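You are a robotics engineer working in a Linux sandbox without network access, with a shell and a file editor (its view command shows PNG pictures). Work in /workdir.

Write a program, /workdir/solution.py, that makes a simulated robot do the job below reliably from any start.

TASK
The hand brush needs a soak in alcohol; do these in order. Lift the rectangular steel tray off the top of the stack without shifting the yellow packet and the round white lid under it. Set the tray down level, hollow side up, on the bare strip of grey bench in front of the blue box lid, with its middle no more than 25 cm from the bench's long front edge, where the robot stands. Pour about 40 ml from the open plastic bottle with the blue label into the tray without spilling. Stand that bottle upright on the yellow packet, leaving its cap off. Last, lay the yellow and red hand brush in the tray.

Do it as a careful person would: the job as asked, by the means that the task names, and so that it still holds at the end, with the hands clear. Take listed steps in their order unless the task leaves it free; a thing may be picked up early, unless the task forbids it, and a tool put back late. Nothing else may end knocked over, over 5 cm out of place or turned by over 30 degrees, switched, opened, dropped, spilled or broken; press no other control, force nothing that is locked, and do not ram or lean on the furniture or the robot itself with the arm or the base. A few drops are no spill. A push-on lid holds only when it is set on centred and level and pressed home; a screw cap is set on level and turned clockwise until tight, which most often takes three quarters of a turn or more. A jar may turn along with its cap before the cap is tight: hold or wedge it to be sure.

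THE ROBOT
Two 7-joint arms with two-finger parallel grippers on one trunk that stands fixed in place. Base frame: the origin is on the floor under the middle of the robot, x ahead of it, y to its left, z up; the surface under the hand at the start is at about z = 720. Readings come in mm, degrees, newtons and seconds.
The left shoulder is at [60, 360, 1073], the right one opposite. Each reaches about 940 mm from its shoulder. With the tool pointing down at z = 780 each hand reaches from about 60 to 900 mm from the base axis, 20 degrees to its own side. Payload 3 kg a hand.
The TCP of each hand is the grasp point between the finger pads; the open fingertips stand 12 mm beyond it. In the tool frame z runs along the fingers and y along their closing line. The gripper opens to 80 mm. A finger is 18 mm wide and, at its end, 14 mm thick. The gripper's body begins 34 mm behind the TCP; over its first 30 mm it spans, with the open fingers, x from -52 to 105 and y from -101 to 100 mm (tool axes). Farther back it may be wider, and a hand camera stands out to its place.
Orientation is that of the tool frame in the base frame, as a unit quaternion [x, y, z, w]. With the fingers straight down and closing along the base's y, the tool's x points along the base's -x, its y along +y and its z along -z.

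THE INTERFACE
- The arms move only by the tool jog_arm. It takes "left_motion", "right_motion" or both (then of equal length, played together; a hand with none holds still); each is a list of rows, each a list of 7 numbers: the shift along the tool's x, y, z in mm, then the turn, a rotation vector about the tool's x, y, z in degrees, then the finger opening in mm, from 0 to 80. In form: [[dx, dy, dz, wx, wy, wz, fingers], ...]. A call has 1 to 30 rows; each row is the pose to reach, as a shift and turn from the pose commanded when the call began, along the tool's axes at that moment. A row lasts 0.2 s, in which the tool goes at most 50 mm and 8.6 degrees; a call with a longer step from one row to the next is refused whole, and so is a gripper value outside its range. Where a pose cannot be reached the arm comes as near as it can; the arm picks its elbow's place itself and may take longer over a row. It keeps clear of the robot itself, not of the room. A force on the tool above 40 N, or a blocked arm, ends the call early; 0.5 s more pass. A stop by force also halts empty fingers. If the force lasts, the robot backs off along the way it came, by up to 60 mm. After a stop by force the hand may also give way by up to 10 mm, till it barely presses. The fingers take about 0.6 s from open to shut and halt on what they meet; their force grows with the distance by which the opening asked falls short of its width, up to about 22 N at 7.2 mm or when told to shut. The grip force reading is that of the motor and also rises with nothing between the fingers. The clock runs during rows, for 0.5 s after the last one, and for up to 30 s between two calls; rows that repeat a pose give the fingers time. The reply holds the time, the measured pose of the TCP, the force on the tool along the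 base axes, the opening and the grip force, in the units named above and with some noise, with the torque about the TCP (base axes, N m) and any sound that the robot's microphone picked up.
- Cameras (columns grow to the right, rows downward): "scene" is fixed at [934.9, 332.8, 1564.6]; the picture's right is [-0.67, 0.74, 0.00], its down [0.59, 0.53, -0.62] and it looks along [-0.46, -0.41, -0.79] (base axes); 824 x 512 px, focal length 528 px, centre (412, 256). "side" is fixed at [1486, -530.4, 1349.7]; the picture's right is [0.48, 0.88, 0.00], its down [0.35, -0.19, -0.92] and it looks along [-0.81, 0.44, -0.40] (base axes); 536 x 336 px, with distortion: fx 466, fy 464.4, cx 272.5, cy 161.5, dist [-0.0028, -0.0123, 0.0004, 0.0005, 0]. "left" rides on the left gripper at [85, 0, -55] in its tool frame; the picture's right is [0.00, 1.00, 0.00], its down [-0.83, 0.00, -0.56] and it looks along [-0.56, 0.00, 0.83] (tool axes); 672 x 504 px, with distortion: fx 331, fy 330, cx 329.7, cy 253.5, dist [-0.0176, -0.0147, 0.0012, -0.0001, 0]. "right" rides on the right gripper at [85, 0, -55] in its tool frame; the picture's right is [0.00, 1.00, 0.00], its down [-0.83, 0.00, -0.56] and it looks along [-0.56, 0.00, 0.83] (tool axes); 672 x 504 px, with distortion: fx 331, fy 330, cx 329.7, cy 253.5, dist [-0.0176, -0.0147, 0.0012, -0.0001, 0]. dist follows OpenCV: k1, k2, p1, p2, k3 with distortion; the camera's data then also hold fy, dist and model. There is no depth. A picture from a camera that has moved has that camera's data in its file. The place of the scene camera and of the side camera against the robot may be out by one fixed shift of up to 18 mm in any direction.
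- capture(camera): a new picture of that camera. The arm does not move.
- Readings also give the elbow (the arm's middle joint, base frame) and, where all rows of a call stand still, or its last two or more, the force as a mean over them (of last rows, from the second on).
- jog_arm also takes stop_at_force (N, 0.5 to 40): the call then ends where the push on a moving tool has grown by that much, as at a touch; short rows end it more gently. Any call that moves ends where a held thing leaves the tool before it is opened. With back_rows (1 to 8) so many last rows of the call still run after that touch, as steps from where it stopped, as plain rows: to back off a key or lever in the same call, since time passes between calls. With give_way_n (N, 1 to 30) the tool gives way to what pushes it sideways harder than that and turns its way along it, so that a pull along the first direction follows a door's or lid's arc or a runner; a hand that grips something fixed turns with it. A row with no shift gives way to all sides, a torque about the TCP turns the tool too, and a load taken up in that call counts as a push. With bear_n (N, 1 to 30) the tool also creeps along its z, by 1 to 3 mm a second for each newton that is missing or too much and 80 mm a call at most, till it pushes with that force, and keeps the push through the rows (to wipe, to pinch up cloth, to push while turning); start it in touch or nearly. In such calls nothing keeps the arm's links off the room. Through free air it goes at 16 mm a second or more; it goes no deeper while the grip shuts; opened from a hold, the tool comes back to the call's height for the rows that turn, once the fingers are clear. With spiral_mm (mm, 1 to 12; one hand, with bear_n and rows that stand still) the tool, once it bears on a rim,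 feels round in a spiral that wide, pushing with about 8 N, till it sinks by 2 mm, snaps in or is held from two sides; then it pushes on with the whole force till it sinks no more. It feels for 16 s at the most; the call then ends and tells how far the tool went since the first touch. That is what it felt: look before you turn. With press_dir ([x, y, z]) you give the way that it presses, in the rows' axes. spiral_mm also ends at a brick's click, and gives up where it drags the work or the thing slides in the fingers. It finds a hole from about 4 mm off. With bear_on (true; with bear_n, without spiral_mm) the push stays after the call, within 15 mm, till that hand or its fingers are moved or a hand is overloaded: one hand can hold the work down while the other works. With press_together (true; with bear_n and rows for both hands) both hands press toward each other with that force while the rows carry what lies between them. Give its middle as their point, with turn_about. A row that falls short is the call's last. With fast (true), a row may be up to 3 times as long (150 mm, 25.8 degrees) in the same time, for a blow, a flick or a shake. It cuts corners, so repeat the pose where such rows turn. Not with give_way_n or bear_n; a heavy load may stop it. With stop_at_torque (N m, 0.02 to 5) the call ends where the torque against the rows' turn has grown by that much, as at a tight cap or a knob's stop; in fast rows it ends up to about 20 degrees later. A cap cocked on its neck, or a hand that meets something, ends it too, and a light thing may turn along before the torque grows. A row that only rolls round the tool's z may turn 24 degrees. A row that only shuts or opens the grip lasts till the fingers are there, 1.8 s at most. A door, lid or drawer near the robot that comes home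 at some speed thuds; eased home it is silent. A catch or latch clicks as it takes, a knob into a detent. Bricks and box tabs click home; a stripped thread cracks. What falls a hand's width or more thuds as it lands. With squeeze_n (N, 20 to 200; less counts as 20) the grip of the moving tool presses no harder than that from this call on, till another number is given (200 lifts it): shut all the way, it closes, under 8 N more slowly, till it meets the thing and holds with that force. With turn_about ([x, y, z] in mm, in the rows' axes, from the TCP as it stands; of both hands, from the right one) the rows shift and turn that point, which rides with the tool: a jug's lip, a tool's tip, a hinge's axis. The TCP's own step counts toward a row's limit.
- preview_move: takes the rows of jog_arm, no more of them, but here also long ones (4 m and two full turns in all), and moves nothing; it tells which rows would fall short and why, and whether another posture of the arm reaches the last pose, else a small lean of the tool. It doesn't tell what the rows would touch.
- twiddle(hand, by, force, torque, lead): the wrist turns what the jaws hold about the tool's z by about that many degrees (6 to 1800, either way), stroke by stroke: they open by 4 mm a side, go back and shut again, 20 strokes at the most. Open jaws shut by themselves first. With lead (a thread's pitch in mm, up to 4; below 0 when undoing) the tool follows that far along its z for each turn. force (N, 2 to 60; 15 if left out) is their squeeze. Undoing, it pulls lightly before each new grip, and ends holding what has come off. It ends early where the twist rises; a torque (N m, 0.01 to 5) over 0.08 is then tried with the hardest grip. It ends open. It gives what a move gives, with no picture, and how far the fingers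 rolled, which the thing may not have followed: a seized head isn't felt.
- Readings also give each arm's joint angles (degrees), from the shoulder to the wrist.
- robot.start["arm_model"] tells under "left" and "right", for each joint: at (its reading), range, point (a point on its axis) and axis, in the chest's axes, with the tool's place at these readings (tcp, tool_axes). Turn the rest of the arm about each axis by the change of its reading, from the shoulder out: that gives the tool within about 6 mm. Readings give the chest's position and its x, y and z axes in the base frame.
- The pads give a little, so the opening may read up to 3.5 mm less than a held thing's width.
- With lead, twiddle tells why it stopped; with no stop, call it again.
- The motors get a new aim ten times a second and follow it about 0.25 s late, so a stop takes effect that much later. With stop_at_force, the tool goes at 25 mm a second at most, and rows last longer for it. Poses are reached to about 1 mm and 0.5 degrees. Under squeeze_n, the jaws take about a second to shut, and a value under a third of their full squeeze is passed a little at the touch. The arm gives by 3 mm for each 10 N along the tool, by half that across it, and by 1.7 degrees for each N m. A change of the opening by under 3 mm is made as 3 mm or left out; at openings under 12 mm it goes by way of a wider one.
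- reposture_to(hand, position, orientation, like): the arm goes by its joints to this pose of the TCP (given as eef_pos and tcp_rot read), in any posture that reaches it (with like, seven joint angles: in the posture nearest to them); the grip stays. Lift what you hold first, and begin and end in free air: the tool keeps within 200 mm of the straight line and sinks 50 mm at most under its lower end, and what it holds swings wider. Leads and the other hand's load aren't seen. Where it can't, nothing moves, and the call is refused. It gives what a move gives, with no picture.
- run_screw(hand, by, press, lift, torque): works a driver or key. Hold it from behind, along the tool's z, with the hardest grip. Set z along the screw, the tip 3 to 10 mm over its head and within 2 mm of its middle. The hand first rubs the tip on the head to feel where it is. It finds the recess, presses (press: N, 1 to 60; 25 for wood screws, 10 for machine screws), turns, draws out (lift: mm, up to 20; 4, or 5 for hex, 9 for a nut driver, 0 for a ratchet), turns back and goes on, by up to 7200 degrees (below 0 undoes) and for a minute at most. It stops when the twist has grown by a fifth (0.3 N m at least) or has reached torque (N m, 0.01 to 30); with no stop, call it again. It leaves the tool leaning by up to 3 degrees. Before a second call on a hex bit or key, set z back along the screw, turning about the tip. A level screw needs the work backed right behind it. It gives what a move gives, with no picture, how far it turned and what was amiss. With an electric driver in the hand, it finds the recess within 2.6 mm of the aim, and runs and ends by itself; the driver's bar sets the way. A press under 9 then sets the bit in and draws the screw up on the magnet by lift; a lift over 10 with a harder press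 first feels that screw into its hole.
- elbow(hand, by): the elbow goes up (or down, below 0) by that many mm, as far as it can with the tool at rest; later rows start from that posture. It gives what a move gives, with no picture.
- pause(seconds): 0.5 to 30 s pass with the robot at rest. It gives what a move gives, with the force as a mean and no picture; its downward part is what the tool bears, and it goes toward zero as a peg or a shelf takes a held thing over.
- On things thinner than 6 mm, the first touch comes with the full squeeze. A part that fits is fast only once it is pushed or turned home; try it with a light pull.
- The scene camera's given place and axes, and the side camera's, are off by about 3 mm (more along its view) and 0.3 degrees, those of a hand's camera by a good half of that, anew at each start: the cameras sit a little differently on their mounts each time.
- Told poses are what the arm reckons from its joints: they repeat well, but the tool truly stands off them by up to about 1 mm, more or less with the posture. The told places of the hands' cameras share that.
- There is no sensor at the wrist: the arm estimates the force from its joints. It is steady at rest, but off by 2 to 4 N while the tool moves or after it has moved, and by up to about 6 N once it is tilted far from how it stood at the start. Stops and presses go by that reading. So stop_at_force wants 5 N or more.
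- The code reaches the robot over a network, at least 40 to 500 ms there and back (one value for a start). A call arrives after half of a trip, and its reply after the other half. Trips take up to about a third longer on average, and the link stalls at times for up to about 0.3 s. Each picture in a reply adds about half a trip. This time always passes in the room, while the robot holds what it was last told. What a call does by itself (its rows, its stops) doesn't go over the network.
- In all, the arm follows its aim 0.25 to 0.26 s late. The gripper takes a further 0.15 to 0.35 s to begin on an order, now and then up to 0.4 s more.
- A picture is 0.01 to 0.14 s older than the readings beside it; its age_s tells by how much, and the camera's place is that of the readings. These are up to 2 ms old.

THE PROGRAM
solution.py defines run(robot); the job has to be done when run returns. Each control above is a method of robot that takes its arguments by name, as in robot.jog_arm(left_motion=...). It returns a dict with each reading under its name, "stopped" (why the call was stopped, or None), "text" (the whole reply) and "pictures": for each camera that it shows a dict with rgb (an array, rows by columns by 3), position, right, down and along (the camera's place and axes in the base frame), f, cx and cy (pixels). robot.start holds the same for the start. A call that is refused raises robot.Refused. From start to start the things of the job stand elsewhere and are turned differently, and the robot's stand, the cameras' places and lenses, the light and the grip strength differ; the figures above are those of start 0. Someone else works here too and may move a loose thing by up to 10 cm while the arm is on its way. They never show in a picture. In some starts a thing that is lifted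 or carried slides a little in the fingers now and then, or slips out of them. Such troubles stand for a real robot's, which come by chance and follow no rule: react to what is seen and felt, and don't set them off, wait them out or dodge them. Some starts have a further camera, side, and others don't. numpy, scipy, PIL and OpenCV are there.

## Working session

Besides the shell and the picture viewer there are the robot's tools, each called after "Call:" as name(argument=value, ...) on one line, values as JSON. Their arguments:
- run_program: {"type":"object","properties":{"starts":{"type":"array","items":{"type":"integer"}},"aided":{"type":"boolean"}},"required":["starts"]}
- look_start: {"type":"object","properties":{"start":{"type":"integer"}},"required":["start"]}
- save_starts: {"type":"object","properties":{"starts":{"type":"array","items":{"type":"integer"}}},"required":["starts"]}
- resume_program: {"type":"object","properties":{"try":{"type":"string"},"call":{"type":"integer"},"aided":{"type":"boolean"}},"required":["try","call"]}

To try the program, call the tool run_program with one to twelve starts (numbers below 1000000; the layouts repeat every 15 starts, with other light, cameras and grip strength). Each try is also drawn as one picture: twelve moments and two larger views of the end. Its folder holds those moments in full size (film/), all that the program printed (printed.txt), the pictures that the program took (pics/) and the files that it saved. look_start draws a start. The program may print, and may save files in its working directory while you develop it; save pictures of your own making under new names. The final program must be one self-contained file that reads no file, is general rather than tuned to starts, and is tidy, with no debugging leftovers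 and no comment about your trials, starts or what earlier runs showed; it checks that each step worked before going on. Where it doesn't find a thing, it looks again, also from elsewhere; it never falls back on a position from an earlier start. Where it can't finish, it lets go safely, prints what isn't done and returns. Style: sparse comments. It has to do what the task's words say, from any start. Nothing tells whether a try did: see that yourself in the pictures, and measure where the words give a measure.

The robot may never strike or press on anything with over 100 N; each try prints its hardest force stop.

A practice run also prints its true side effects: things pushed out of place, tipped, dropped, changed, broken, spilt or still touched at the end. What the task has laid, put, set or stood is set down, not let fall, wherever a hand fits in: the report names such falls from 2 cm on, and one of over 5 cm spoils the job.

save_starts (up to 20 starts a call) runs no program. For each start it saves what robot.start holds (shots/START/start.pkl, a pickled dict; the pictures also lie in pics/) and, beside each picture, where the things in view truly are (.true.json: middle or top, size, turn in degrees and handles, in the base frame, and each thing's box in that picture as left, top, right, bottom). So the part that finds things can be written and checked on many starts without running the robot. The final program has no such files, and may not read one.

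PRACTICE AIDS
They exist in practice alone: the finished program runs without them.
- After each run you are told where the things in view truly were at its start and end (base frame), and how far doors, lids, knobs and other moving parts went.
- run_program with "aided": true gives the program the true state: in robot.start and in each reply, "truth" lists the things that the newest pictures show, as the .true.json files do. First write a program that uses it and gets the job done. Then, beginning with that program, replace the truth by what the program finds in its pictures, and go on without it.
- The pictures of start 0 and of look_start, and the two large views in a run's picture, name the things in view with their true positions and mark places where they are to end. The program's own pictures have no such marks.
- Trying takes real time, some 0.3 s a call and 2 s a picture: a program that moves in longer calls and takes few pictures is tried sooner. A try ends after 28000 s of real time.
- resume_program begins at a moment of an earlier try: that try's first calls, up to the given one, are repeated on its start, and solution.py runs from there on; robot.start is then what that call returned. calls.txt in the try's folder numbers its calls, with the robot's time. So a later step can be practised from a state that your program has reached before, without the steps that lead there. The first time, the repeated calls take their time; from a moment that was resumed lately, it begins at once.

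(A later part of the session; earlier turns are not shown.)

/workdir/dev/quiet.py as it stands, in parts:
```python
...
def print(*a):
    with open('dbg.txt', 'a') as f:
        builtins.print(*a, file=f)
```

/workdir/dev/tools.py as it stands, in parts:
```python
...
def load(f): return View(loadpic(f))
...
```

View /workdir/v/m.png

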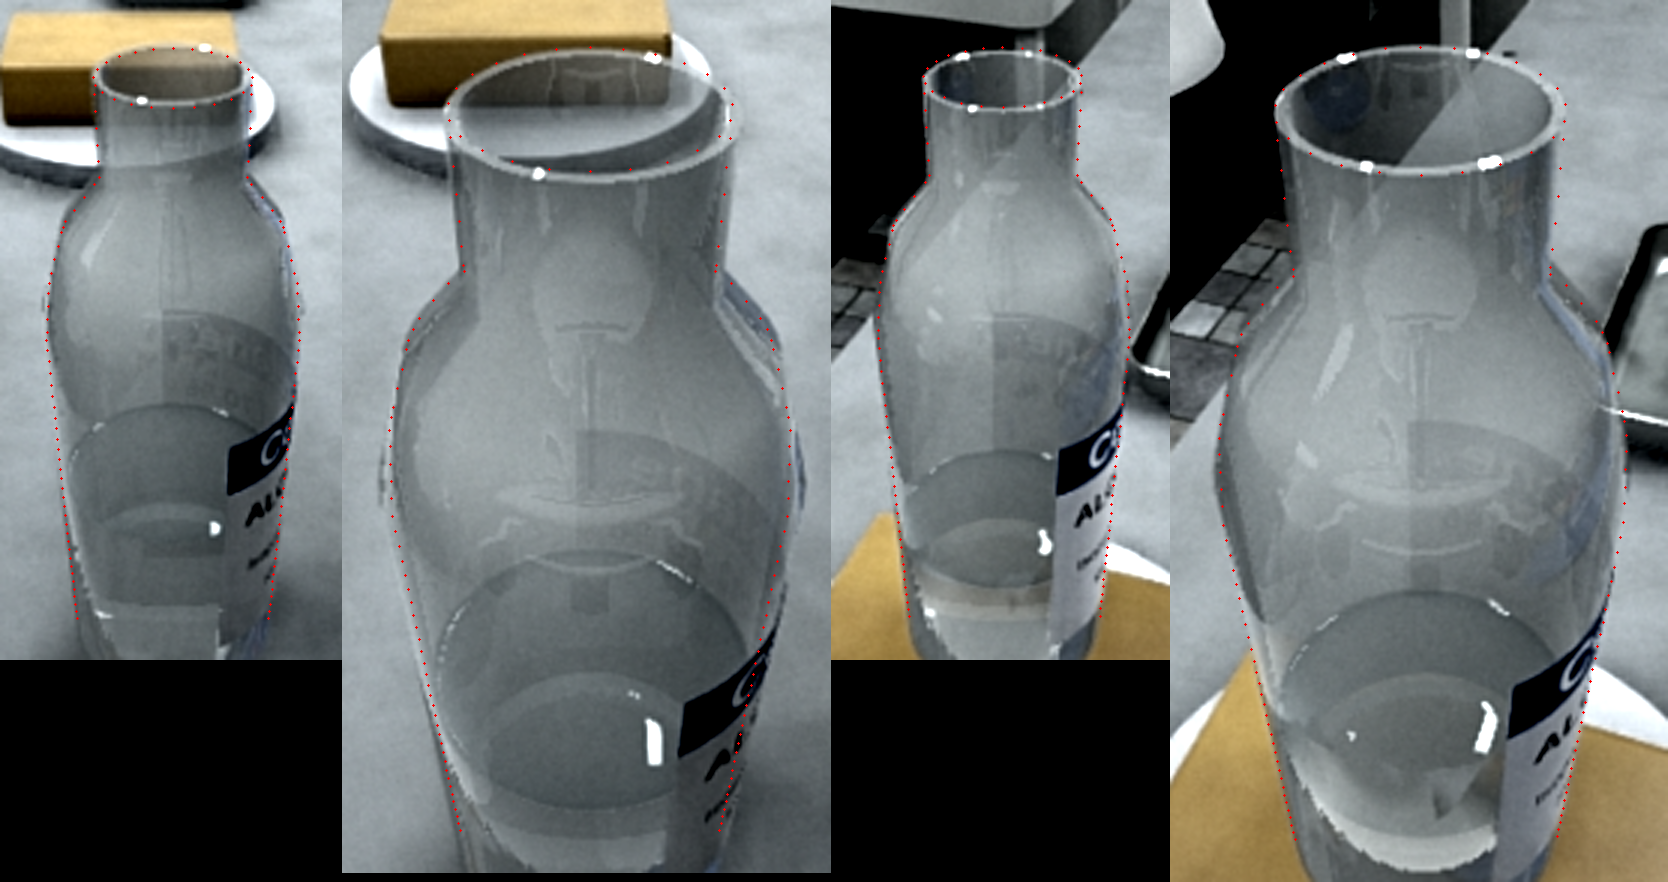

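```bash
cd /workdir; ls; ls dev runs shots; cat dev/base.py dev/kin.py dev/cam.py dev/fit.py
```

```text
dev
pics
runs
shots
solution.py
start0
v
dev:
aid1.py
base.py
cam.py
enh.py
ex1.py
ex2.py
ex3.py
fit.py
kin.py
mont.py
quiet.py
tools.py

runs:
002_start0
003_start0
004_start2
005_start2
006_start1
007_start0
007_start10
007_start11
007_start12
007_start13
007_start3
007_start4
007_start5
007_start6
007_start7
007_start8
007_start9

shots:
0
1
10
11
12
13
14
15
16
17
18
19
2
3
4
5
6
7
8
9
import math
import numpy as np
import cv2
from scipy.spatial.transform import Rotation as Rot


def unit(v):
    v = np.asarray(v, float)
    return v / np.linalg.norm(v)


def rot(axis, deg):
    return Rot.from_rotvec(unit(axis) * math.radians(deg)).as_matrix()


DOWN = np.array([[-1.0, 0, 0], [0, 1, 0], [0, 0, -1]])


def tool(heading, pitch):
    """pitch 0: fingers down, camera behind; pitch>0 fingers swing toward heading (camera below); <0 away (camera above)"""
    return rot([0, 0, 1], heading) @ rot([0, 1, 0], -pitch) @ DOWN


class Bot:
    def __init__(self, robot):
        self.r = robot
        self.s = robot.start
        self.grip = {h: self.s[h + '_gripper_width'] for h in ('left', 'right')}
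        self.grip = {h: min(80, v) for h, v in self.grip.items()}

    def pose(self, h):
        return np.array(self.s[h + '_eef_pos']), Rot.from_quat(self.s[h + '_tcp_rot']).as_matrix()

    def rows(self, h, p, R, g=None, step=40, turn=8):
        p0, R0 = self.pose(h)
        d = R0.T @ (np.asarray(p, float) - p0)
        w = np.degrees(Rot.from_matrix(R0.T @ R).as_rotvec())
        n = max(1, math.ceil(np.linalg.norm(d) / step), math.ceil(np.linalg.norm(w) / turn))
        g = self.grip[h] if g is None else g
        return [[*(d * k / n), *(w * k / n), g] for k in range(1, n + 1)]

    def go(self, h, p, R, g=None, step=40, turn=8, **kw):
        if g is not None:
            self.grip[h] = g
        while True:
            rows = self.rows(h, p, R, g, step, turn)
            self.s = self.r.jog_arm(**{h + '_motion': [[float(x) for x in r] for r in rows[:30]]}, **kw)
            if len(rows) <= 30 or self.s['stopped']:
                break
        print(h, 'go', np.round(p), '->', self.s[h + '_eef_pos'], self.s['stopped'], self.s[h + '_joint angles'], self.s[h + '_wrist_force'], self.s[h + '_torque'], self.s[h + '_gripper_width'], list(self.s['pictures']))
        return self.s

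    def cap(self, c):
        self.c = self.r.capture(camera=c)
        return self.c['pictures'][c]

    def path(self, h, poses, g=None, **kw):
        for i in range(0, len(poses), 30):
            p0, R0 = self.pose(h)
            rows = [[*map(float, R0.T @ (p - p0)), *map(float, np.degrees(Rot.from_matrix(R0.T @ R).as_rotvec())), self.grip[h]] for p, R in poses[i:i + 30]]
            self.s = self.r.jog_arm(**{h + '_motion': rows}, **kw)
        print(h, 'path', np.round(poses[-1][0]), '->', self.s[h + '_eef_pos'], self.s['stopped'], self.s[h + '_joint angles'], self.s[h + '_wrist_force'], self.s[h + '_gripper_width'])


def side(h, pitch=0):
    return tool(h + 180, -90 + pitch)


def look_at(cam, target):
    d = unit(np.asarray(target, float) - cam)
    h = math.degrees(math.atan2(d[1], d[0]))
    dip = -math.degrees(math.asin(d[2]))
    R = side(h, dip - 34.3)
    return np.asarray(cam, float) - R @ [85, 0, -55], R


def axis_rot(a, t):
    x, y, z = a
    K = np.array([[0, -z, y], [z, 0, -x], [-y, x, 0]])
    return np.eye(3) + math.sin(t) * K + (1 - math.cos(t)) * K @ K


class Chain:
    def __init__(self, start, hand):
        m = start['arm_model'][hand]
        C, o = np.array(start['chest axes']).T, np.array(start['chest position'])
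        self.at = np.array(m['at'])
        self.lo, self.hi = np.array(m['range']).T
        self.pts = np.array(m['point']) @ C.T + o
        self.axes = np.array([unit(C @ a) for a in m['axis']])
        self.tcp = C @ m['tcp'] + o
        self.R = Rot.from_matrix(C @ np.array(m['tool_axes']).T).as_matrix()

    def fk(self, q):
        R, t = np.eye(3), np.zeros(3)
        pts, axes = [], []
        for p, a, d in zip(self.pts, self.axes, np.radians(q - self.at)):
            pts.append(R @ p + t)
            axes.append(R @ a)
            S = axis_rot(a, d)
            t = t + R @ (p - S @ p)
            R = R @ S
        return R @ self.tcp + t, R @ self.R, np.array(pts), np.array(axes)

    def ik(self, p, R, q, rest=None, n=60):
        q = np.array(q, float)
        mid, half = (self.lo + self.hi) / 2, (self.hi - self.lo) / 2
        for k in range(n):
            tp, tR, pts, axes = self.fk(q)
            e = np.r_[(p - tp) / 300, Rot.from_matrix(R @ tR.T).as_rotvec()]
            J = np.vstack([np.cross(axes, tp - pts).T / 300, axes.T])
            Ji = J.T @ np.linalg.inv(J @ J.T + 1e-3 * np.eye(6))
            dq = Ji @ e
            if k < n - 10 and rest is not None:
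                u = (q - mid) / half
                dq += (np.eye(7) - Ji @ J) @ (0.2 * np.radians(rest - q) - 0.3 * u ** 9)
            elif np.abs(e).max() < 1e-3:
                break
            dq *= min(1, 0.3 / np.abs(dq).max())
            q = np.clip(q + np.degrees(dq), self.lo, self.hi)
        return q, np.abs(e).max() < 5e-3


class View:
    def __init__(self, pic):
        self.rgb = np.ascontiguousarray(pic['rgb'])
        self.h, self.w = self.rgb.shape[:2]
        self.pos = np.array(pic['position'], float)
        self.axes = np.array([pic['right'], pic['down'], pic['along']], float)
        self.f = np.array([pic['f'], pic.get('fy', pic['f'])], float)
        self.c = np.array([pic['cx'], pic['cy']], float)
        self.dist = np.array(pic.get('dist', np.zeros(5)), float)

    def project(self, pts):
        q = (np.asarray(pts, float) - self.pos) @ self.axes.T
        z = np.maximum(q[..., 2], 1e-3)
        x, y = np.clip(q[..., 0] / z, -1.6, 1.6), np.clip(q[..., 1] / z, -1.6, 1.6)
        k1, k2, p1, p2, k3 = self.dist
        r2 = x * x + y * y
        g = 1 + r2 * (k1 + r2 * (k2 + r2 * k3))
        u = x * g + 2 * p1 * x * y + p2 * (r2 + 2 * x * x)
        v = y * g + p1 * (r2 + 2 * y * y) + 2 * p2 * x * y
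        return np.stack([u, v], -1) * self.f + self.c

    def rays(self, uv):
        K = np.array([[self.f[0], 0, self.c[0]], [0, self.f[1], self.c[1]], [0, 0, 1]])
        n = cv2.undistortPoints(np.asarray(uv, float).reshape(-1, 1, 2), K, self.dist).reshape(-1, 2)
        return np.c_[n, np.ones(len(n))] @ self.axes

    def on_plane(self, uv, z):
        d = self.rays(uv)
        return self.pos + d * ((z - self.pos[2]) / d[:, 2])[:, None]


def sample(image, uv):
    flat_uv = np.ascontiguousarray(uv, np.float32).reshape(-1, 2)
    n = len(flat_uv)
    grid = np.zeros((-(-n // 1024) * 1024, 2), np.float32)
    grid[:n] = flat_uv
    out = cv2.remap(image, grid.reshape(-1, 1024, 2), None, cv2.INTER_LINEAR)
    return out.reshape(len(grid), *image.shape[2:])[:n].reshape(*uv.shape[:-1], *image.shape[2:])


def gradients(view):
    if not hasattr(view, '_g'):
        g = cv2.GaussianBlur(np.log(view.rgb.mean(2, dtype=np.float32) + 25), (0, 0), 0.8)
        d = np.dstack([cv2.Sobel(g, cv2.CV_32F, 1, 0), cv2.Sobel(g, cv2.CV_32F, 0, 1)])
        view._g = d / np.percentile(np.linalg.norm(d, axis=2), 35)
    return view._g


def edge_strength(view, uv, normal, soft=4.0):
    """0..1: how clear an edge with this normal runs through these pixels."""
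    g = sample(gradients(view), uv)
    across = np.abs((g * normal).sum(-1))
    along = np.abs(g[..., 0] * normal[..., 1] - g[..., 1] * normal[..., 0])
    return np.maximum(across - 1.5 * along, 0) / (across + soft)


def image_normals(view, pts, tangents):
    uv = view.project(pts)
    t = view.project(pts + 0.1 * tangents) - uv
    t /= np.linalg.norm(t, axis=-1, keepdims=True) + 1e-9
    return uv, np.stack([-t[..., 1], t[..., 0]], -1)


def snap(views, outline, x, spread, rounds=4, soft=4.0):
    """Fits the parameters x of outline(x, view) -> (points, tangents) to the edges in the views."""
    rng = np.random.default_rng(0)
    x, spread = np.array(x, float), np.array(spread, float)
    for k in range(rounds):
        sigma = spread * 0.4 ** k
        probes = []
        for v in views:
            pts, tangents = outline(x, v)
            uv, n = image_normals(v, pts, tangents)
            J = np.stack([((v.project(outline(x + d, v, x)[0]) - uv) * n).sum(1) / 0.05 for d in np.diag(sigma * 0.05)], 1)
            probes.append((v, uv, n, J))
        J = np.vstack([p[3] for p in probes])
        reach = float(np.clip(2.5 * np.percentile(np.linalg.norm(J, axis=1), 90), 4, 90))
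        offsets = np.arange(-reach, reach, 0.25)
        table = np.vstack([edge_strength(v, uv[:, None] + offsets[:, None] * n[:, None], n[:, None], soft) for v, uv, n, _ in probes])
        rows = np.arange(len(J))
        mean, cov = np.zeros(len(x)), np.eye(len(x))
        for i in range(9):
            blur = max(0.3, 0.12 * np.sqrt(np.median(np.einsum('ij,jk,ik->i', J, cov, J))))
            smooth = cv2.GaussianBlur(table, (0, 1), blur * 4)
            cand = np.vstack([mean, rng.multivariate_normal(mean, cov, 3000 if i == 0 else 400)])
            at = np.clip(((cand @ J.T + reach) * 4 + 0.5).astype(int), 0, len(offsets) - 1)
            best = cand[np.argsort(-smooth[rows, at].sum(1))[:25]]
            cov = 0.75 * np.cov((best - best[0]).T, bias=True).reshape(cov.shape) + 0.2 * cov
            mean = best[0] if i < 5 else best.mean(0)
        x = x + mean * sigma
    scores = []
    for v in views:
        uv, n = image_normals(v, *outline(x, v))
        scores.append(np.max([edge_strength(v, uv + d * n, n, soft) for d in (-0.7, 0, 0.7)], 0))
    return x, float(np.concatenate(scores).mean())


def circle(radius, z, degrees):
    a = np.radians(degrees)
    c, s = np.cos(a), np.sin(a)
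    return np.stack([radius * c, radius * s, z + 0 * a], -1), np.stack([-s, c, 0 * a], -1)


PROFILE = np.array([[0, 24], [3, 27], [98, 27], [110, 25.5], [121, 22], [131, 14], [150, 14]], float)


def bottle_outline(eye, low=8):
    """Mouth and silhouette of an upright bottle at the origin, for an eye on the +x side: (distance, height)."""
    D, Z = eye
    parts = [circle(14, 150, np.arange(0, 360, 15.0))]
    z, r = PROFILE.T
    slope = np.diff(r) / np.diff(z)
    graze = lambda r, z, s: np.degrees(np.arccos(np.clip((r - s * (z - Z)) / D, -1, 1)))
    for i, s in enumerate(slope):
        a = graze(r[i], z[i], s)
        zs = np.arange(max(z[i], low) + 1.5, z[i + 1], 3.0)
        for sign in (1, -1):
            if 0 < a < 180 and len(zs):
                c, sn = math.cos(math.radians(a)), sign * math.sin(math.radians(a))
                rs = r[i] + s * (zs - z[i])
                parts.append((np.c_[rs * c, rs * sn, zs], np.tile([s * c, s * sn, 1], (len(zs), 1))))
            if i and s < slope[i - 1] and z[i] > low:
                arc = np.arange(graze(r[i], z[i], slope[i - 1]) + 3, a, 6.0)
                if len(arc):
                    parts.append(circle(r[i], z[i], sign * arc))
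    return np.vstack([p for p, _ in parts]), np.vstack([t for _, t in parts])


def posed_outline(foot, R, view, frame=None, **how):
    f0, R0 = frame or (foot, R)
    e = R0.T @ (view.pos - f0)
    pts, tangents = bottle_outline((math.hypot(e[0], e[1]), e[2]), **how)
    M = R @ rot([0, 0, 1], math.degrees(math.atan2(e[1], e[0])))
    return foot + pts @ M.T, tangents @ M.T


def standing(x, view, x0=None):
    return posed_outline(x, np.eye(3), view, None if x0 is None else (x0, np.eye(3)))
```

```bash
cd /workdir; cat dev/aid1.py dev/quiet.py dev/tools.py
```

```text
UP = np.array([0, 0, 1.0])
BENCH = 720.0


def flat(deg):
    return np.array([math.cos(math.radians(deg)), math.sin(math.radians(deg)), 0])


def angle(A, B):
    return math.degrees(Rot.from_matrix(A.T @ B).magnitude())


class Arm:
    def __init__(self, job, name):
        self.job, self.robot, self.name = job, job.robot, name
        self.chain = Chain(self.robot.start, name)
        self.opening = 80
        self.read(self.robot.start)
        self.aim = self.p, self.R

    def read(self, r):
        n = self.name
        self.p, self.R = np.array(r[n + '_eef_pos']), Rot.from_quat(r[n + '_tcp_rot']).as_matrix()
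        self.q, self.width = np.array(r[n + '_joint angles']), r[n + '_gripper_width']
        self.force = np.array(r[n + '_wrist_force'])
        self.stopped = r['stopped']
        self.reply = r

    def settle(self, r, p, R):
        self.read(r)
        ok = not self.stopped and np.linalg.norm(self.p - p) < 3.5 and angle(self.R, R) < 1.5
        near = np.linalg.norm(self.p - p) < 1.6 and angle(self.R, R) < 0.55
        self.aim = (p, R) if near else (self.p, self.R)
        extra = r['text'].split('chest axes')[1].split('\n')[1:]
        print(f"{r['time']:.0f} {self.name} {np.round(p)} d={np.round(self.p - p, 1)} a={angle(self.R, R):.1f} q={np.round(self.q)} F={self.force} w={self.width}", '' if ok else f'NOT OK {str(self.stopped)[:110]}', *[e[:150] for e in extra if not e.startswith('stopped')])
        return ok

    def follow(self, poses, **how):
        for i in range(0, len(poses), 30):
            part = poses[i:i + 30]
            p0, R0 = self.aim
            rows = [[*(R0.T @ (p - p0)).tolist(), *Rot.from_matrix(R0.T @ R).as_rotvec(degrees=True).tolist(), self.opening] for p, R in part]
            if not self.settle(self.robot.jog_arm(**{self.name + '_motion': rows}, **how), *part[-1]):
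                return False
        return True

    def move(self, p, R=None, step=35, turn=7, **how):
        p0, R0 = self.aim
        p = np.asarray(p, float)
        w = Rot.from_matrix(R0.T @ (R0 if R is None else R)).as_rotvec()
        n = max(1, math.ceil(np.linalg.norm(p - p0) / step), math.ceil(math.degrees(np.linalg.norm(w)) / turn))
        return self.follow([(p0 + (p - p0) * k / n, R0 @ Rot.from_rotvec(w * k / n).as_matrix()) for k in range(1, n + 1)], **how)

    def grip(self, opening):
        self.opening = opening
        self.follow([self.aim] * 3)

    def travel(self, p, R, rest):
        p = np.asarray(p, float)
        q, ok = self.chain.ik(p, R, rest, np.array(rest, float))
        r = self.robot.reposture_to(hand=self.name, position=p.tolist(), orientation=Rot.from_matrix(R).as_quat().tolist(), like=q.tolist())
        print('like', np.round(q), ok)
        return self.settle(r, p, R)


def volume(tilt):
    z = np.arange(1.5, 150, 0.25)
    r = np.interp(z, [0, 3, 98, 110, 121, 131, 150], [24, 27, 27, 25.5, 22, 14, 14]) - 1.1
    t = math.radians(tilt)
    d = np.clip(((150 - z) / math.tan(t) - r[-1]) / r, -1, 1)
    return (r * r * (np.arcsin(d) + d * np.sqrt(1 - d * d) + np.pi / 2)).sum() * 0.25e-3


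class Job:
    def __init__(self, robot):
        self.robot = robot
        self.left, self.right = Arm(self, 'left'), Arm(self, 'right')
        self.T = {t['name']: t for t in robot.start['truth']}
        self.log = []

    def shot(self, cam, tag):
        r = self.robot.capture(camera=cam)
        for t in r['truth']:
            o = self.T.get(t['name'])
            if o and 'centre' in t and t['name'] in NAMES.values() and np.abs(np.subtract(o['centre'], t['centre'])).max() > 3:
                print('   moved', t['name'], t['centre'], t['yaw'], t['tilt'])
            self.T[t['name']] = t
        self.log.append(dict(tag=tag, cam=cam, truth={k: self.T.get(v) for k, v in NAMES.items()}, position=list(r['pictures'][cam]['position'])))
        import json
        json.dump(self.log, open('log.json', 'w'))
        print('  shot', tag)

    def at(self, k):
        return np.array(self.T[NAMES[k]]['centre'])


NAMES = dict(tray='steel dish for used swabs', bottle='alcohol refill bottle', packet='yellow taped packet', brush='yellow hand brush')
REST = dict(left=[15, 10, 10, 140, 0, 40, 0], right=[-15, 25, 0, 130, 50, 90, 10])
TAPER = 8


def run(robot):
    j = Job(robot)
    L, Rt = j.left, j.right
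    Rt.travel(*look_at(np.array([400, -620, 1100.]), [400, -260, 740]), REST['right'])
    L.travel([400, 60, 1040], tool(0, -12), REST['left'])
    j.shot('left', 'L1'); j.shot('right', 'R1'); j.shot('scene', 'S1')
    L.move([420, 20, 1000], tool(-90, 12))
    j.shot('left', 'L2')
    Rt.move(*look_at(np.array([520, -480, 1080.]), [390, -200, 740]))
    j.shot('right', 'R2')
    # tray
    for k in range(4):
        t = j.at('tray')
        L.move([t[0], t[1], 930], tool(-90, 0))
        j.shot('left', 'T1')
        t, b = j.at('tray'), j.at('bottle')
        yaw = (j.T[NAMES['tray']]['yaw'] + 180) % 180 - 180
        along, across = flat(yaw), flat(yaw + 90)
        best = None
        for out, half, hd in ((-across, 45, yaw), (across, 45, yaw), (-along, 65, yaw + 90), (-along, 65, yaw - 90), (along, 65, yaw + 90), (along, 65, yaw - 90)):
            R = rot(np.cross(UP, out), TAPER) @ tool(hd, 0)
            g = t + out * (half - 1.5) + [0, 0, 10]
            d = R.T @ (np.r_[b[:2], g[2] + 70] - g)
            gap = np.linalg.norm(np.maximum(0, [max(-60 - d[0], d[0] - 105), abs(d[1]) - 103])) - 27
            if best is None or min(gap, 30) > min(best[0], 30):
                best = gap, g, R, out
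        gap, g, R, out = best
        print('gap', gap)
        L.opening = 26
        L.move([g[0], g[1], 930], R)
        L.move(g - R[:, 2] * 45, R)
        j.shot('left', 'T2')
        if np.abs(j.at('tray') - t).max() > 3:
            L.move([g[0], g[1], 930], R)
            continue
        L.move(g, R, step=10)
        L.grip(0)
        j.shot('left', 'T3')
        L.move(g + [0, 0, 22], step=5)
        j.shot('left', 'T4')
        e = j.T['bench front']['top'][0] - 130
        goal = np.array([e + 165, j.at('packet')[1] + 240, 729])
        d = goal - t
        ok = L.move(g + [d[0], d[1], 22], step=20) and L.move(g + d + [0, 0, 14], step=10)
        j.shot('left', 'T5')
        L.move(g + d + [0, 0, -5], step=1.5, stop_at_force=5)
        L.grip(24)
        L.move(L.aim[0] - R[:, 2] * 40, step=10)
        L.opening = 80
        L.move([goal[0], goal[1], 900], tool(-90, 0))
        j.shot('left', 'T6')
        if np.abs(j.at('tray') - goal).max() < 15:
            break
    L.move([480, 480, 1020], tool(-90, 0))
    # bottle
    for k in range(4):
        b = j.at('bottle')
        H = 90 - 0.15 * (b[0] - 400)
        u, Rs = flat(H), side(H, 15)
        g = np.array([b[0], b[1], BENCH + 88]) - 3 * u
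        Rt.move(g - 150 * u + [0, 0, 130], Rs)
        j.shot('right', 'B0')
        if np.abs(j.at('bottle') - b).max() > 3: continue
        Rt.move(g - 150 * u + [0, 0, 30], Rs)
        j.shot('right', 'B1')
        if np.abs(j.at('bottle') - b).max() > 3: continue
        Rt.move(g - 110 * u + [0, 0, 25], Rs, step=20)
        j.shot('right', 'B2')
        if np.abs(j.at('bottle') - b).max() > 3: continue
        Rt.move(g - 60 * u + [0, 0, 5], Rs, step=20)
        j.shot('right', 'B3')
        if np.abs(j.at('bottle') - b).max() > 3:
            Rt.move(g - 150 * u + [0, 0, 130], Rs)
            continue
        Rt.move(g, step=10)
        j.shot('right', 'B4')
        Rt.grip(0)
        j.shot('right', 'B5')
        break
    Rg = Rt.R
    lip = Rg.T @ (np.array([b[0], b[1], 870]) + 14 * u - Rt.p)
    foot = Rg.T @ (np.array([b[0], b[1], 720]) - Rt.p)
    Rt.move(g + [0, 0, 15], step=5)
    j.shot('right', 'B6')
    Rt.move(g + [0, 0, 65], step=12)
    tray = j.at('tray') * [1, 1, 0] + [0, 0, 720]
    H = 128
    u = flat(H)

    def pose(th):
        t = math.radians(th)
        R = side(H, 15 + th)
        P = tray - 5 * u + [0, 0, max(150 * math.cos(t) + 13 * math.sin(t) + 24, 42) + max(0, 60 - th) * 0.7]
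        return P - R @ lip, R

    Rt.move(*pose(0), step=22, turn=4)
    j.shot('right', 'B7')

    def inspect(tag):
        c = Rt.p + Rt.R @ foot + [0, 0, 50]
        for k, (back, up) in enumerate(((200, 200), (230, 110))):
            R = tool(-70, 56 - math.degrees(math.atan2(up, back)) - 6)
            cam = c - back * flat(-70) + [0, 0, up]
            L.move(cam - R @ [85, 0, -55], R)
            j.shot('left', tag + str(k))
        L.move([480, 500, 1020], tool(-90, 0))

    inspect('I')
    end = 86
    Rt.follow([pose(t) for t in list(np.arange(4, 64.1, 4))])
    a = 64
    for e in range(68, end + 1, 2):
        Rt.follow([pose(t) for t in np.linspace(a, e, 6)[1:]] + [pose(e)] * 5)
        j.shot('right', f'P{e}')
        a = e
    Rt.read(robot.pause(seconds=5))
    print('END', math.degrees(math.acos((Rt.R @ Rg.T)[2, 2])))
    j.shot('right', 'P')
    Rt.follow([pose(t) for t in np.linspace(end, 0, 24)[1:]])
    robot.pause(seconds=2)
    j.shot('right', 'B8')
    inspect('J')
    pk = j.at('packet')
    H = 110
    u, Rs = flat(H), side(H, 15)
    g = np.array([pk[0], pk[1], 762]) - Rs @ foot
    Rt.move(g + [0, 0, 25], Rs, step=22, turn=4)
    Rt.move(g + [0, 0, 8], Rs, step=8)
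    Rt.move(g + [0, 0, -8], Rs, step=1.5, stop_at_force=5)
    Rt.grip(80)
    j.shot('right', 'C4')
    Rt.move(g - 60 * u + [0, 0, 5], Rs, step=15)
    j.shot('right', 'C3')
    Rt.move(g - 110 * u + [0, 0, 25], Rs, step=20)
    j.shot('right', 'C2')
    Rt.move(g - 150 * u + [0, 0, 30], Rs, step=20)
    j.shot('right', 'C1')
    Rt.move([420, -350, 1000], side(100, 15))
    # brush
    L.opening = 80
    for k in range(4):
        c = j.at('brush')
        L.travel([c[0] - 40, c[1] + 10, 920], tool(-10, 0), [20, 50, 0, 70, 0, 60, 0])
        j.shot('left', 'H1')
        c = j.at('brush')
        yaw = j.T[NAMES['brush']]['yaw']
        a = -flat(yaw)
        R = rot(a, -15) @ tool(yaw, 7)
        g = np.r_[c[:2], 743] + 15 * a
        L.move(g - R[:, 2] * 120, R)
        j.shot('left', 'H2')
        if np.abs(j.at('brush') - c).max() > 3: continue
        L.opening = 44
        L.move(g - R[:, 2] * 45, R, step=20)
        j.shot('left', 'H3')
        if np.abs(j.at('brush') - c).max() > 3:
            L.move(g - R[:, 2] * 150, R)
            continue
        L.move(g, R, step=6)
        j.shot('left', 'H4'); j.shot('scene', 'H4s')
        L.grip(0)
        j.shot('left', 'H5')
        L.move(g + [0, 0, 20], step=6)
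        j.shot('left', 'H6')
        L.move(g - R[:, 2] * 100, step=15)
        break
    tray = j.at('tray')
    R2 = rot(UP, -90 - yaw) @ R
    g = np.r_[tray[:2], 746] + [0, 22 + 15, 0]
    L.move(g + [0, 0, 90], R2, step=25)
    j.shot('left', 'H7')
    L.move(g + [0, 0, 15], R2, step=15)
    L.move(g + [0, 0, -8], R2, step=1.5, stop_at_force=5)
    j.shot('left', 'H8')
    L.grip(42)
    L.move(L.aim[0] - R2[:, 2] * 50, step=10)
    L.opening = 80
    L.move([tray[0], tray[1], 900], tool(-90, 0))
    j.shot('left', 'H9')
    L.move([480, 450, 1020], tool(-90, 0))
import builtins
def print(*a):
    with open('dbg.txt', 'a') as f:
        builtins.print(*a, file=f)
import json,glob,pickle,os,sys
for _f in ('base','kin','cam','enh','fit'): exec(open(f'/workdir/dev/{_f}.py').read())
def loadpic(f):
    d=json.load(open(f[:-4]+'.json'));d['rgb']=cv2.imread(f)[:,:,::-1];return d
def load(f): return View(loadpic(f))
np.set_printoptions(precision=1,suppress=True,linewidth=200)

def shots(run):
    """tag -> list of (png, truth)"""
    log=json.load(open(f'{run}/log.json'))
    fs=[f for f in sorted(glob.glob(f'{run}/pics/*.png')) if not os.path.basename(f).startswith('000_')]
    out={}
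    for l,f in zip(log,fs):
        assert l['cam'] in os.path.basename(f),(l,f)
        out.setdefault(l['tag'],[]).append((f,l.get('truth')))
    return out
def draw(v,pts,z=3,gain=3,pad=15):
    uv=v.project(pts);lo=np.maximum(uv.min(0)-pad,0).astype(int);hi=np.minimum(uv.max(0)+pad,[v.w,v.h]).astype(int)
    im=enh(v.rgb[:,:,::-1],(*lo,*hi),z,gain)
    for p in (uv-lo+0.5)*z-0.5: cv2.circle(im,tuple(np.round(p).astype(int).tolist()),1,(0,0,255),-1)
    return im
def hcat(ims):
    H=max(i.shape[0] for i in ims)
    return np.hstack([cv2.copyMakeBorder(i,0,H-i.shape[0],0,0,0) for i in ims])
def vcat(ims):
    W=max(i.shape[1] for i in ims)
    return np.vstack([cv2.copyMakeBorder(i,0,0,0,W-i.shape[1],0) for i in ims])
RUNS=sorted(glob.glob('/workdir/runs/006_*')+glob.glob('/workdir/runs/007_*'),key=lambda r:int(r.split('start')[1]))
```

```bash
cd /workdir; cat dev/enh.py dev/mont.py; ls runs/007_start3 runs/007_start3/pics | head -120; cat runs/007_start3/dbg.txt | head -60
```

```text
import cv2,numpy as np
def enh(im,box,z=3,gain=4):
    x0,y0,x1,y1=box
    c=im[y0:y1,x0:x1].astype(np.float32)
    g=c.mean(2);m=np.median(g)
    c=cv2.resize(c,None,fx=z,fy=z,interpolation=cv2.INTER_CUBIC)
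    return np.clip((c.mean(2,keepdims=True)-m)*gain+128+(c-c.mean(2,keepdims=True)),0,255).astype(np.uint8)
import sys,cv2,numpy as np,os
out=sys.argv[1];cols=int(sys.argv[2]);sc=float(sys.argv[3]);fs=sys.argv[4:]
ims=[]
for f in fs:
    im=cv2.imread(f);im=cv2.resize(im,None,fx=sc,fy=sc,interpolation=cv2.INTER_AREA if sc<1 else cv2.INTER_CUBIC)
    cv2.putText(im,os.path.basename(f)[:-4],(5,18),0,0.6,(0,0,255),2);ims.append(im)
H=max(i.shape[0] for i in ims);W=max(i.shape[1] for i in ims)
ims=[cv2.copyMakeBorder(i,0,H-i.shape[0],0,W-i.shape[1],0) for i in ims]
while len(ims)%cols: ims.append(ims[0]*0)
cv2.imwrite(out,np.vstack([np.hstack(ims[i:i+cols]) for i in range(0,len(ims),cols)]))
runs/007_start3:
calls.txt
dbg.txt
film
film.png
log.json
pics
printed.txt
solution.py

runs/007_start3/pics:
000_left.json
000_left.png
000_right.json
000_right.png
000_scene.json
000_scene.png
000_side.json
000_side.png
003_left.json
003_left.png
004_right.json
004_right.png
005_scene.json
005_scene.png
007_left.json
007_left.png
010_right.json
010_right.png
012_left.json
012_left.png
015_left.json
015_left.png
019_left.json
019_left.png
021_left.json
021_left.png
025_left.json
025_left.png
031_left.json
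031_left.png
035_right.json
035_right.png
037_right.json
037_right.png
039_right.json
039_right.png
042_right.json
042_right.png
044_right.json
044_right.png
046_right.json
046_right.png
049_right.json
049_right.png
053_right.json
053_right.png
055_left.json
055_left.png
057_left.json
057_left.png
063_right.json
063_right.png
065_right.json
065_right.png
068_right.json
068_right.png
070_right.json
070_right.png
073_right.json
073_right.png
075_right.json
075_right.png
078_right.json
078_right.png
080_right.json
080_right.png
083_right.json
083_right.png
085_right.json
085_right.png
088_right.json
088_right.png
092_right.json
092_right.png
094_left.json
094_left.png
097_left.json
097_left.png
104_right.json
104_right.png
106_right.json
106_right.png
109_right.json
109_right.png
111_right.json
111_right.png
115_left.json
115_left.png
117_left.json
117_left.png
119_left.json
119_left.png
121_left.json
121_left.png
123_scene.json
123_scene.png
125_left.json
125_left.png
127_left.json
127_left.png
131_left.json
131_left.png
134_left.json
134_left.png
139_left.json
139_left.png
like [-37.  21. -18. 116.  42. 118.  23.] True
2 right [ 400. -582. 1006.] d=[ 0.1 -0.2  0. ] a=0.3 q=[-36.  21. -19. 116.  42. 118.  23.] F=[-0.4  3.1  4.1] w=79.9 
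like [ 21.  -9.  17. 132.  11.  67.  33.] True
4 left [ 400.   60. 1040.] d=[-0.4 -0.4 -0.2] a=0.4 q=[ 23.  -9.  15. 132.  10.  67.  33.] F=[ 0.8 -0.5  0.2] w=79.9 
  shot L1
  shot R1
  shot S1
8 left [ 420.   20. 1000.] d=[ 0.  -0.1 -0.2] a=0.1 q=[ 32.  -7.  10. 140.  16.  40. -60.] F=[-1.1  0.7  0. ] w=79.9 
  shot L2
10 right [ 506. -449.  985.] d=[-0.1 -0.2 -0.4] a=0.3 q=[-23.  28.  -8. 105.  40. 116.  26.] F=[-1.   3.2  2.9] w=79.9 
  shot R2
11 left [380.   0. 930.] d=[0.2 0.3 0. ] a=0.4 q=[ 33.   2.  15. 140.  -1.  39. -41.] F=[-1.1 -0.3  1.1] w=79.9 
  shot T1
gap 263.65604790419303
13 left [336.   0. 930.] d=[ 0.1  0.2 -0.2] a=0.1 q=[ 36.  -4.  18. 149. -10.  31. -28.] F=[-1.7 -0.7  1.5] w=26.4 
14 left [330.   0. 826.] d=[ 0.2 -0.2  0.3] a=0.2 q=[ 37.  13.  13. 148. -33.  17.  -8.] F=[-1.2  1.1  1.4] w=26.4 
  shot T2
16 left [336.   0. 781.] d=[-0.1  0.3  0. ] a=0.1 q=[ 42.  22.   6. 144. -43.  12.  -0.] F=[-1.5 -1.1  1. ] w=26.4 
17 left [336.   0. 781.] d=[ 0. -0.  1.] a=0.4 q=[ 42.  21.   6. 144. -44.  12.   0.] F=[-0.8 -0.3  2.8] w=2.6 
  shot T3
19 left [336.   0. 803.] d=[ 0.   0.  -0.2] a=0.1 q=[ 38.  18.  10. 146. -38.  14.  -5.] F=[-1.1  0.2  1.1] w=2.4 
   moved steel dish for used swabs [379.0, 0.0, 790.0] -90.0 5
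  shot T4
22 left [370. 240. 803.] d=[-0.9  0.2 -0.6] a=0.0 q=[ 22.   8. -14. 164. -66.  -1. -15.] F=[-0.3  0.   0.2] w=2.4 
24 left [370. 240. 753.] d=[-0.4  0.6  0.2] a=0.0 q=[  15.   23.   -6.  149. -117.   -1.   36.] F=[-1.7  0.7  0.1] w=2.4 
   moved steel dish for used swabs [412.0, 240.0, 740.0] -90.0 5
  shot T5
27 left [370. 240. 734.] d=[ 0.9 -0.6  5.5] a=0.6 q=[   9.   25.    0.  147. -123.    2.   42.] F=[-0.8  0.5  2.9] w=2.6 NOT OK stopped in row 13 (left hand): the force on the tool changed by as much as was asked; the commanded pose now l
29 left [370. 239. 740.] d=[-0.4  0.6 -0.9] a=0.5 q=[  10.   26.   -1.  147. -122.    1.   41.] F=[-2.1  0.   1.2] w=23.8 
31 left [365. 239. 779.] d=[-0.6  0.6 -1. ] a=0.6 q=[  26.   17.  -18.  155. -101.   -4.   20.] F=[-0.4  0.   1.1] w=23.8 
33 left [413. 240. 900.] d=[-0.3 -0.2  0.6] a=0.3 q=[  3. -11.  17. 161.   6.  30. -75.] F=[-0.5 -1.  -0.2] w=79.9 
   moved steel dish for used swabs [413.0, 240.0, 729.0] -90.0 0
  shot T6
35 left [ 480.  480. 1020.] d=[ 0.4 -0.2  0.9] a=0.1 q=[ -10.  -15.   -5.  143.   -2.   52. -104.] F=[ 0.7 -0.1 -1. ] w=79.9 
37 right [ 450. -495.  938.] d=[-0.1 -0.2  0.5] a=0.2 q=[-28.  17. -16. 133.  58.  96.  25.] F=[-1.4  1.8  3.3] w=79.9 
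  shot B0
39 right [ 450. -495.  838.] d=[-0.4 -0.4  0.4] a=0.1 q=[-29.  32. -14. 128.  61.  92.  15.] F=[ 0.5 -0.5  4.3] w=79.9 
  shot B1
40 right [ 459. -456.  833.] d=[ 0.2 -0.1  0.3] a=0.2 q=[-27.  30. -12. 131.  64.  88.  15.] F=[-0.9  0.4  4.2] w=79.9 
  shot B2
41 right [ 469. -408.  813.] d=[-0.7  0.2 -0.1] a=0.2 q=[-24.  32.  -8. 134.  70.  84.  13.] F=[-2.4 -0.7  4.8] w=79.9 
  shot B3
44 right [ 482. -349.  808.] d=[-0.7  0.  -0.6] a=0.2 q=[-20.  31.  -4. 136.  77.  79.  12.] F=[-2.2  1.8  5.2] w=79.9 
  shot B4
45 right [ 482. -349.  808.] d=[-0.6  0.1 -0.4] a=0.3 q=[-20.  31.  -4. 136.  77.  79.  13.] F=[-1.6  1.6  5.8] w=52.6 
  shot B5
47 right [ 482. -349.  823.] d=[-0.6  0.2 -0.8] a=0.3 q=[-20.  29.  -4. 138.  76.  80.  14.] F=[-0.3  0.8  3.5] w=52.6 
   moved alcohol refill bottle [482.0, -346.0, 810.0] -1.0 0
  shot B6
49 right [ 482. -349.  873.] d=[-0.1 -0.6 -0.5] a=0.3 q=[-20.  20.  -4. 141.  75.  81.  19.] F=[-0.1  2.4  1.7] w=52.6 
55 right [426. 222. 874.] d=[ 1.   0.1 -1.2] a=0.3 q=[24. 48. 23. 95. 70. 64. 43.] F=[0.5 3.2 0.2] w=52.6 
   moved alcohol refill bottle [425.0, 225.0, 859.0] 49.0 0
  shot B7
57 left [388. 329. 987.] d=[ 0.3 -0.2 -0.5] a=0.4 q=[ -4. -34.   8. 165.  12.  48. -75.] F=[-0.7 -0.3  0.7] w=79.9 
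  shot I0
58 left [382. 347. 930.] d=[ 0.3 -0.2  0.7] a=0.2 q=[   7.  -28.  -13.  172.   33.   33. -103.] F=[-2.1 -1.8  2.8] w=79.9 
  shot I1
60 left [ 480.  500. 1020.] d=[0.3 0.3 0.6] a=0.2 q=[  -7.  -14.  -11.  142.   -4.   52. -106.] F=[-0.7 -0.5  0.8] w=79.9 
64 right [455. 186. 809.] d=[ 0.5 -0.7 -1.9] a=0.3 q=[58. 42. -6. 99. 24. 39. 87.] F=[-0.3  1.9  1. ] w=52.6 
66 right [455. 185. 805.] d=[0.1 0.6 0.7] a=0.2 q=[61. 42. -9. 98. 20. 40. 92.] F=[-1.2  0.9  0.8] w=52.6 
```

View /workdir/start0/pics/000_scene.png

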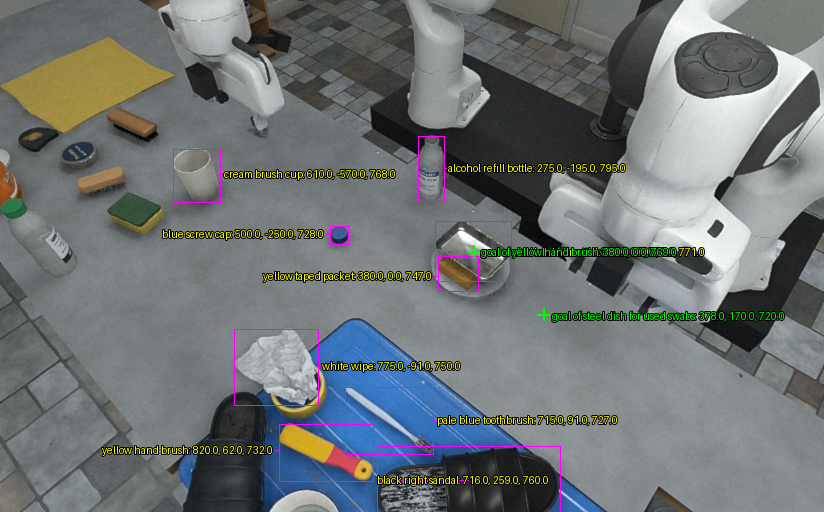

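```bash
cd /workdir; ls shots/0 shots/0/pics; python3 -c "
import json,glob
for f in sorted(glob.glob('shots/0/pics/*scene*.true.json')):
    d=json.load(open(f))
    for t in (d if isinstance(d,list) else d.get('things',d)): print(str(t)[:330])
"; cat runs/007_start3/printed.txt | head -30
```

```text
shots/0:
pics
start.pkl

shots/0/pics:
000_left.json
000_left.png
000_left.true.json
000_right.json
000_right.png
000_right.true.json
000_scene.json
000_scene.png
000_scene.true.json
000_side.json
000_side.png
000_side.true.json
{'name': 'steel dish for used swabs', 'centre': [380.0, 0.0, 771.0], 'size': [130.0, 90.0, 18.0], 'yaw': -90.0, 'tilt': 0, 'foot_top_z': [762.0, 780.0], 'box': [435, 221, 511, 281]}
{'name': 'bench front', 'top': [378.0, 170.0, 720.0], 'size': [1280.0, 260.0], 'yaw': -90.0}
{'name': 'alcohol refill bottle', 'centre': [275.0, -195.0, 795.0], 'size': [54.0, 53.0, 150.0], 'yaw': 88.0, 'tilt': 0, 'foot_top_z': [720.0, 870.0], 'box': [418, 136, 444, 201]}
{'name': 'yellow taped packet', 'centre': [380.0, 0.0, 747.0], 'size': [75.0, 115.0, 30.0], 'yaw': -90.0, 'tilt': 0, 'foot_top_z': [732.0, 762.0], 'box': [438, 256, 478, 291]}
{'name': 'yellow hand brush', 'centre': [820.0, 62.0, 732.0], 'size': [155.0, 32.0, 24.0], 'yaw': -73.0, 'tilt': 0, 'foot_top_z': [720.0, 744.0], 'box': [279, 424, 373, 481]}
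{'name': 'blue screw cap', 'centre': [500.0, -250.0, 728.0], 'size': [35.0, 35.0, 17.0], 'yaw': -90.0, 'tilt': 0, 'foot_top_z': [720.0, 737.0], 'box': [330, 226, 348, 244]}
{'name': 'black right sandal', 'centre': [716.0, 259.0, 760.0], 'size': [270.0, 108.0, 79.0], 'yaw': 136.0, 'tilt': 0, 'foot_top_z': [720.0, 799.0], 'box': [377, 446, 560, 512]}
{'name': 'cream brush cup', 'centre': [610.0, -570.0, 768.0], 'size': [76.0, 74.0, 95.0], 'yaw': -90.0, 'tilt': 0, 'foot_top_z': [720.0, 815.0], 'box': [173, 149, 220, 202]}
{'name': 'white wipe', 'centre': [775.0, -91.0, 750.0], 'corners': [[805.0, -38.0, 745.0], [765.0, -16.0, 748.0], [708.0, -155.0, 721.0], [822.0, -179.0, 720.0]], 'top_z': 772.0, 'own_corners': [[769.0, -13.0, 747.0], [708.0, -155.0, 721.0], [822.0, -179.0, 720.0], [794.0, -19.0, 744.0]], 'lies_open': 0.58, 'box': [234, 329, 318
{'name': 'pale blue toothbrush', 'centre': [715.0, 91.0, 727.0], 'size': [177.0, 12.0, 15.0], 'yaw': 95.0, 'tilt': 0, 'foot_top_z': [720.0, 735.0], 'box': [345, 387, 433, 454]}
```

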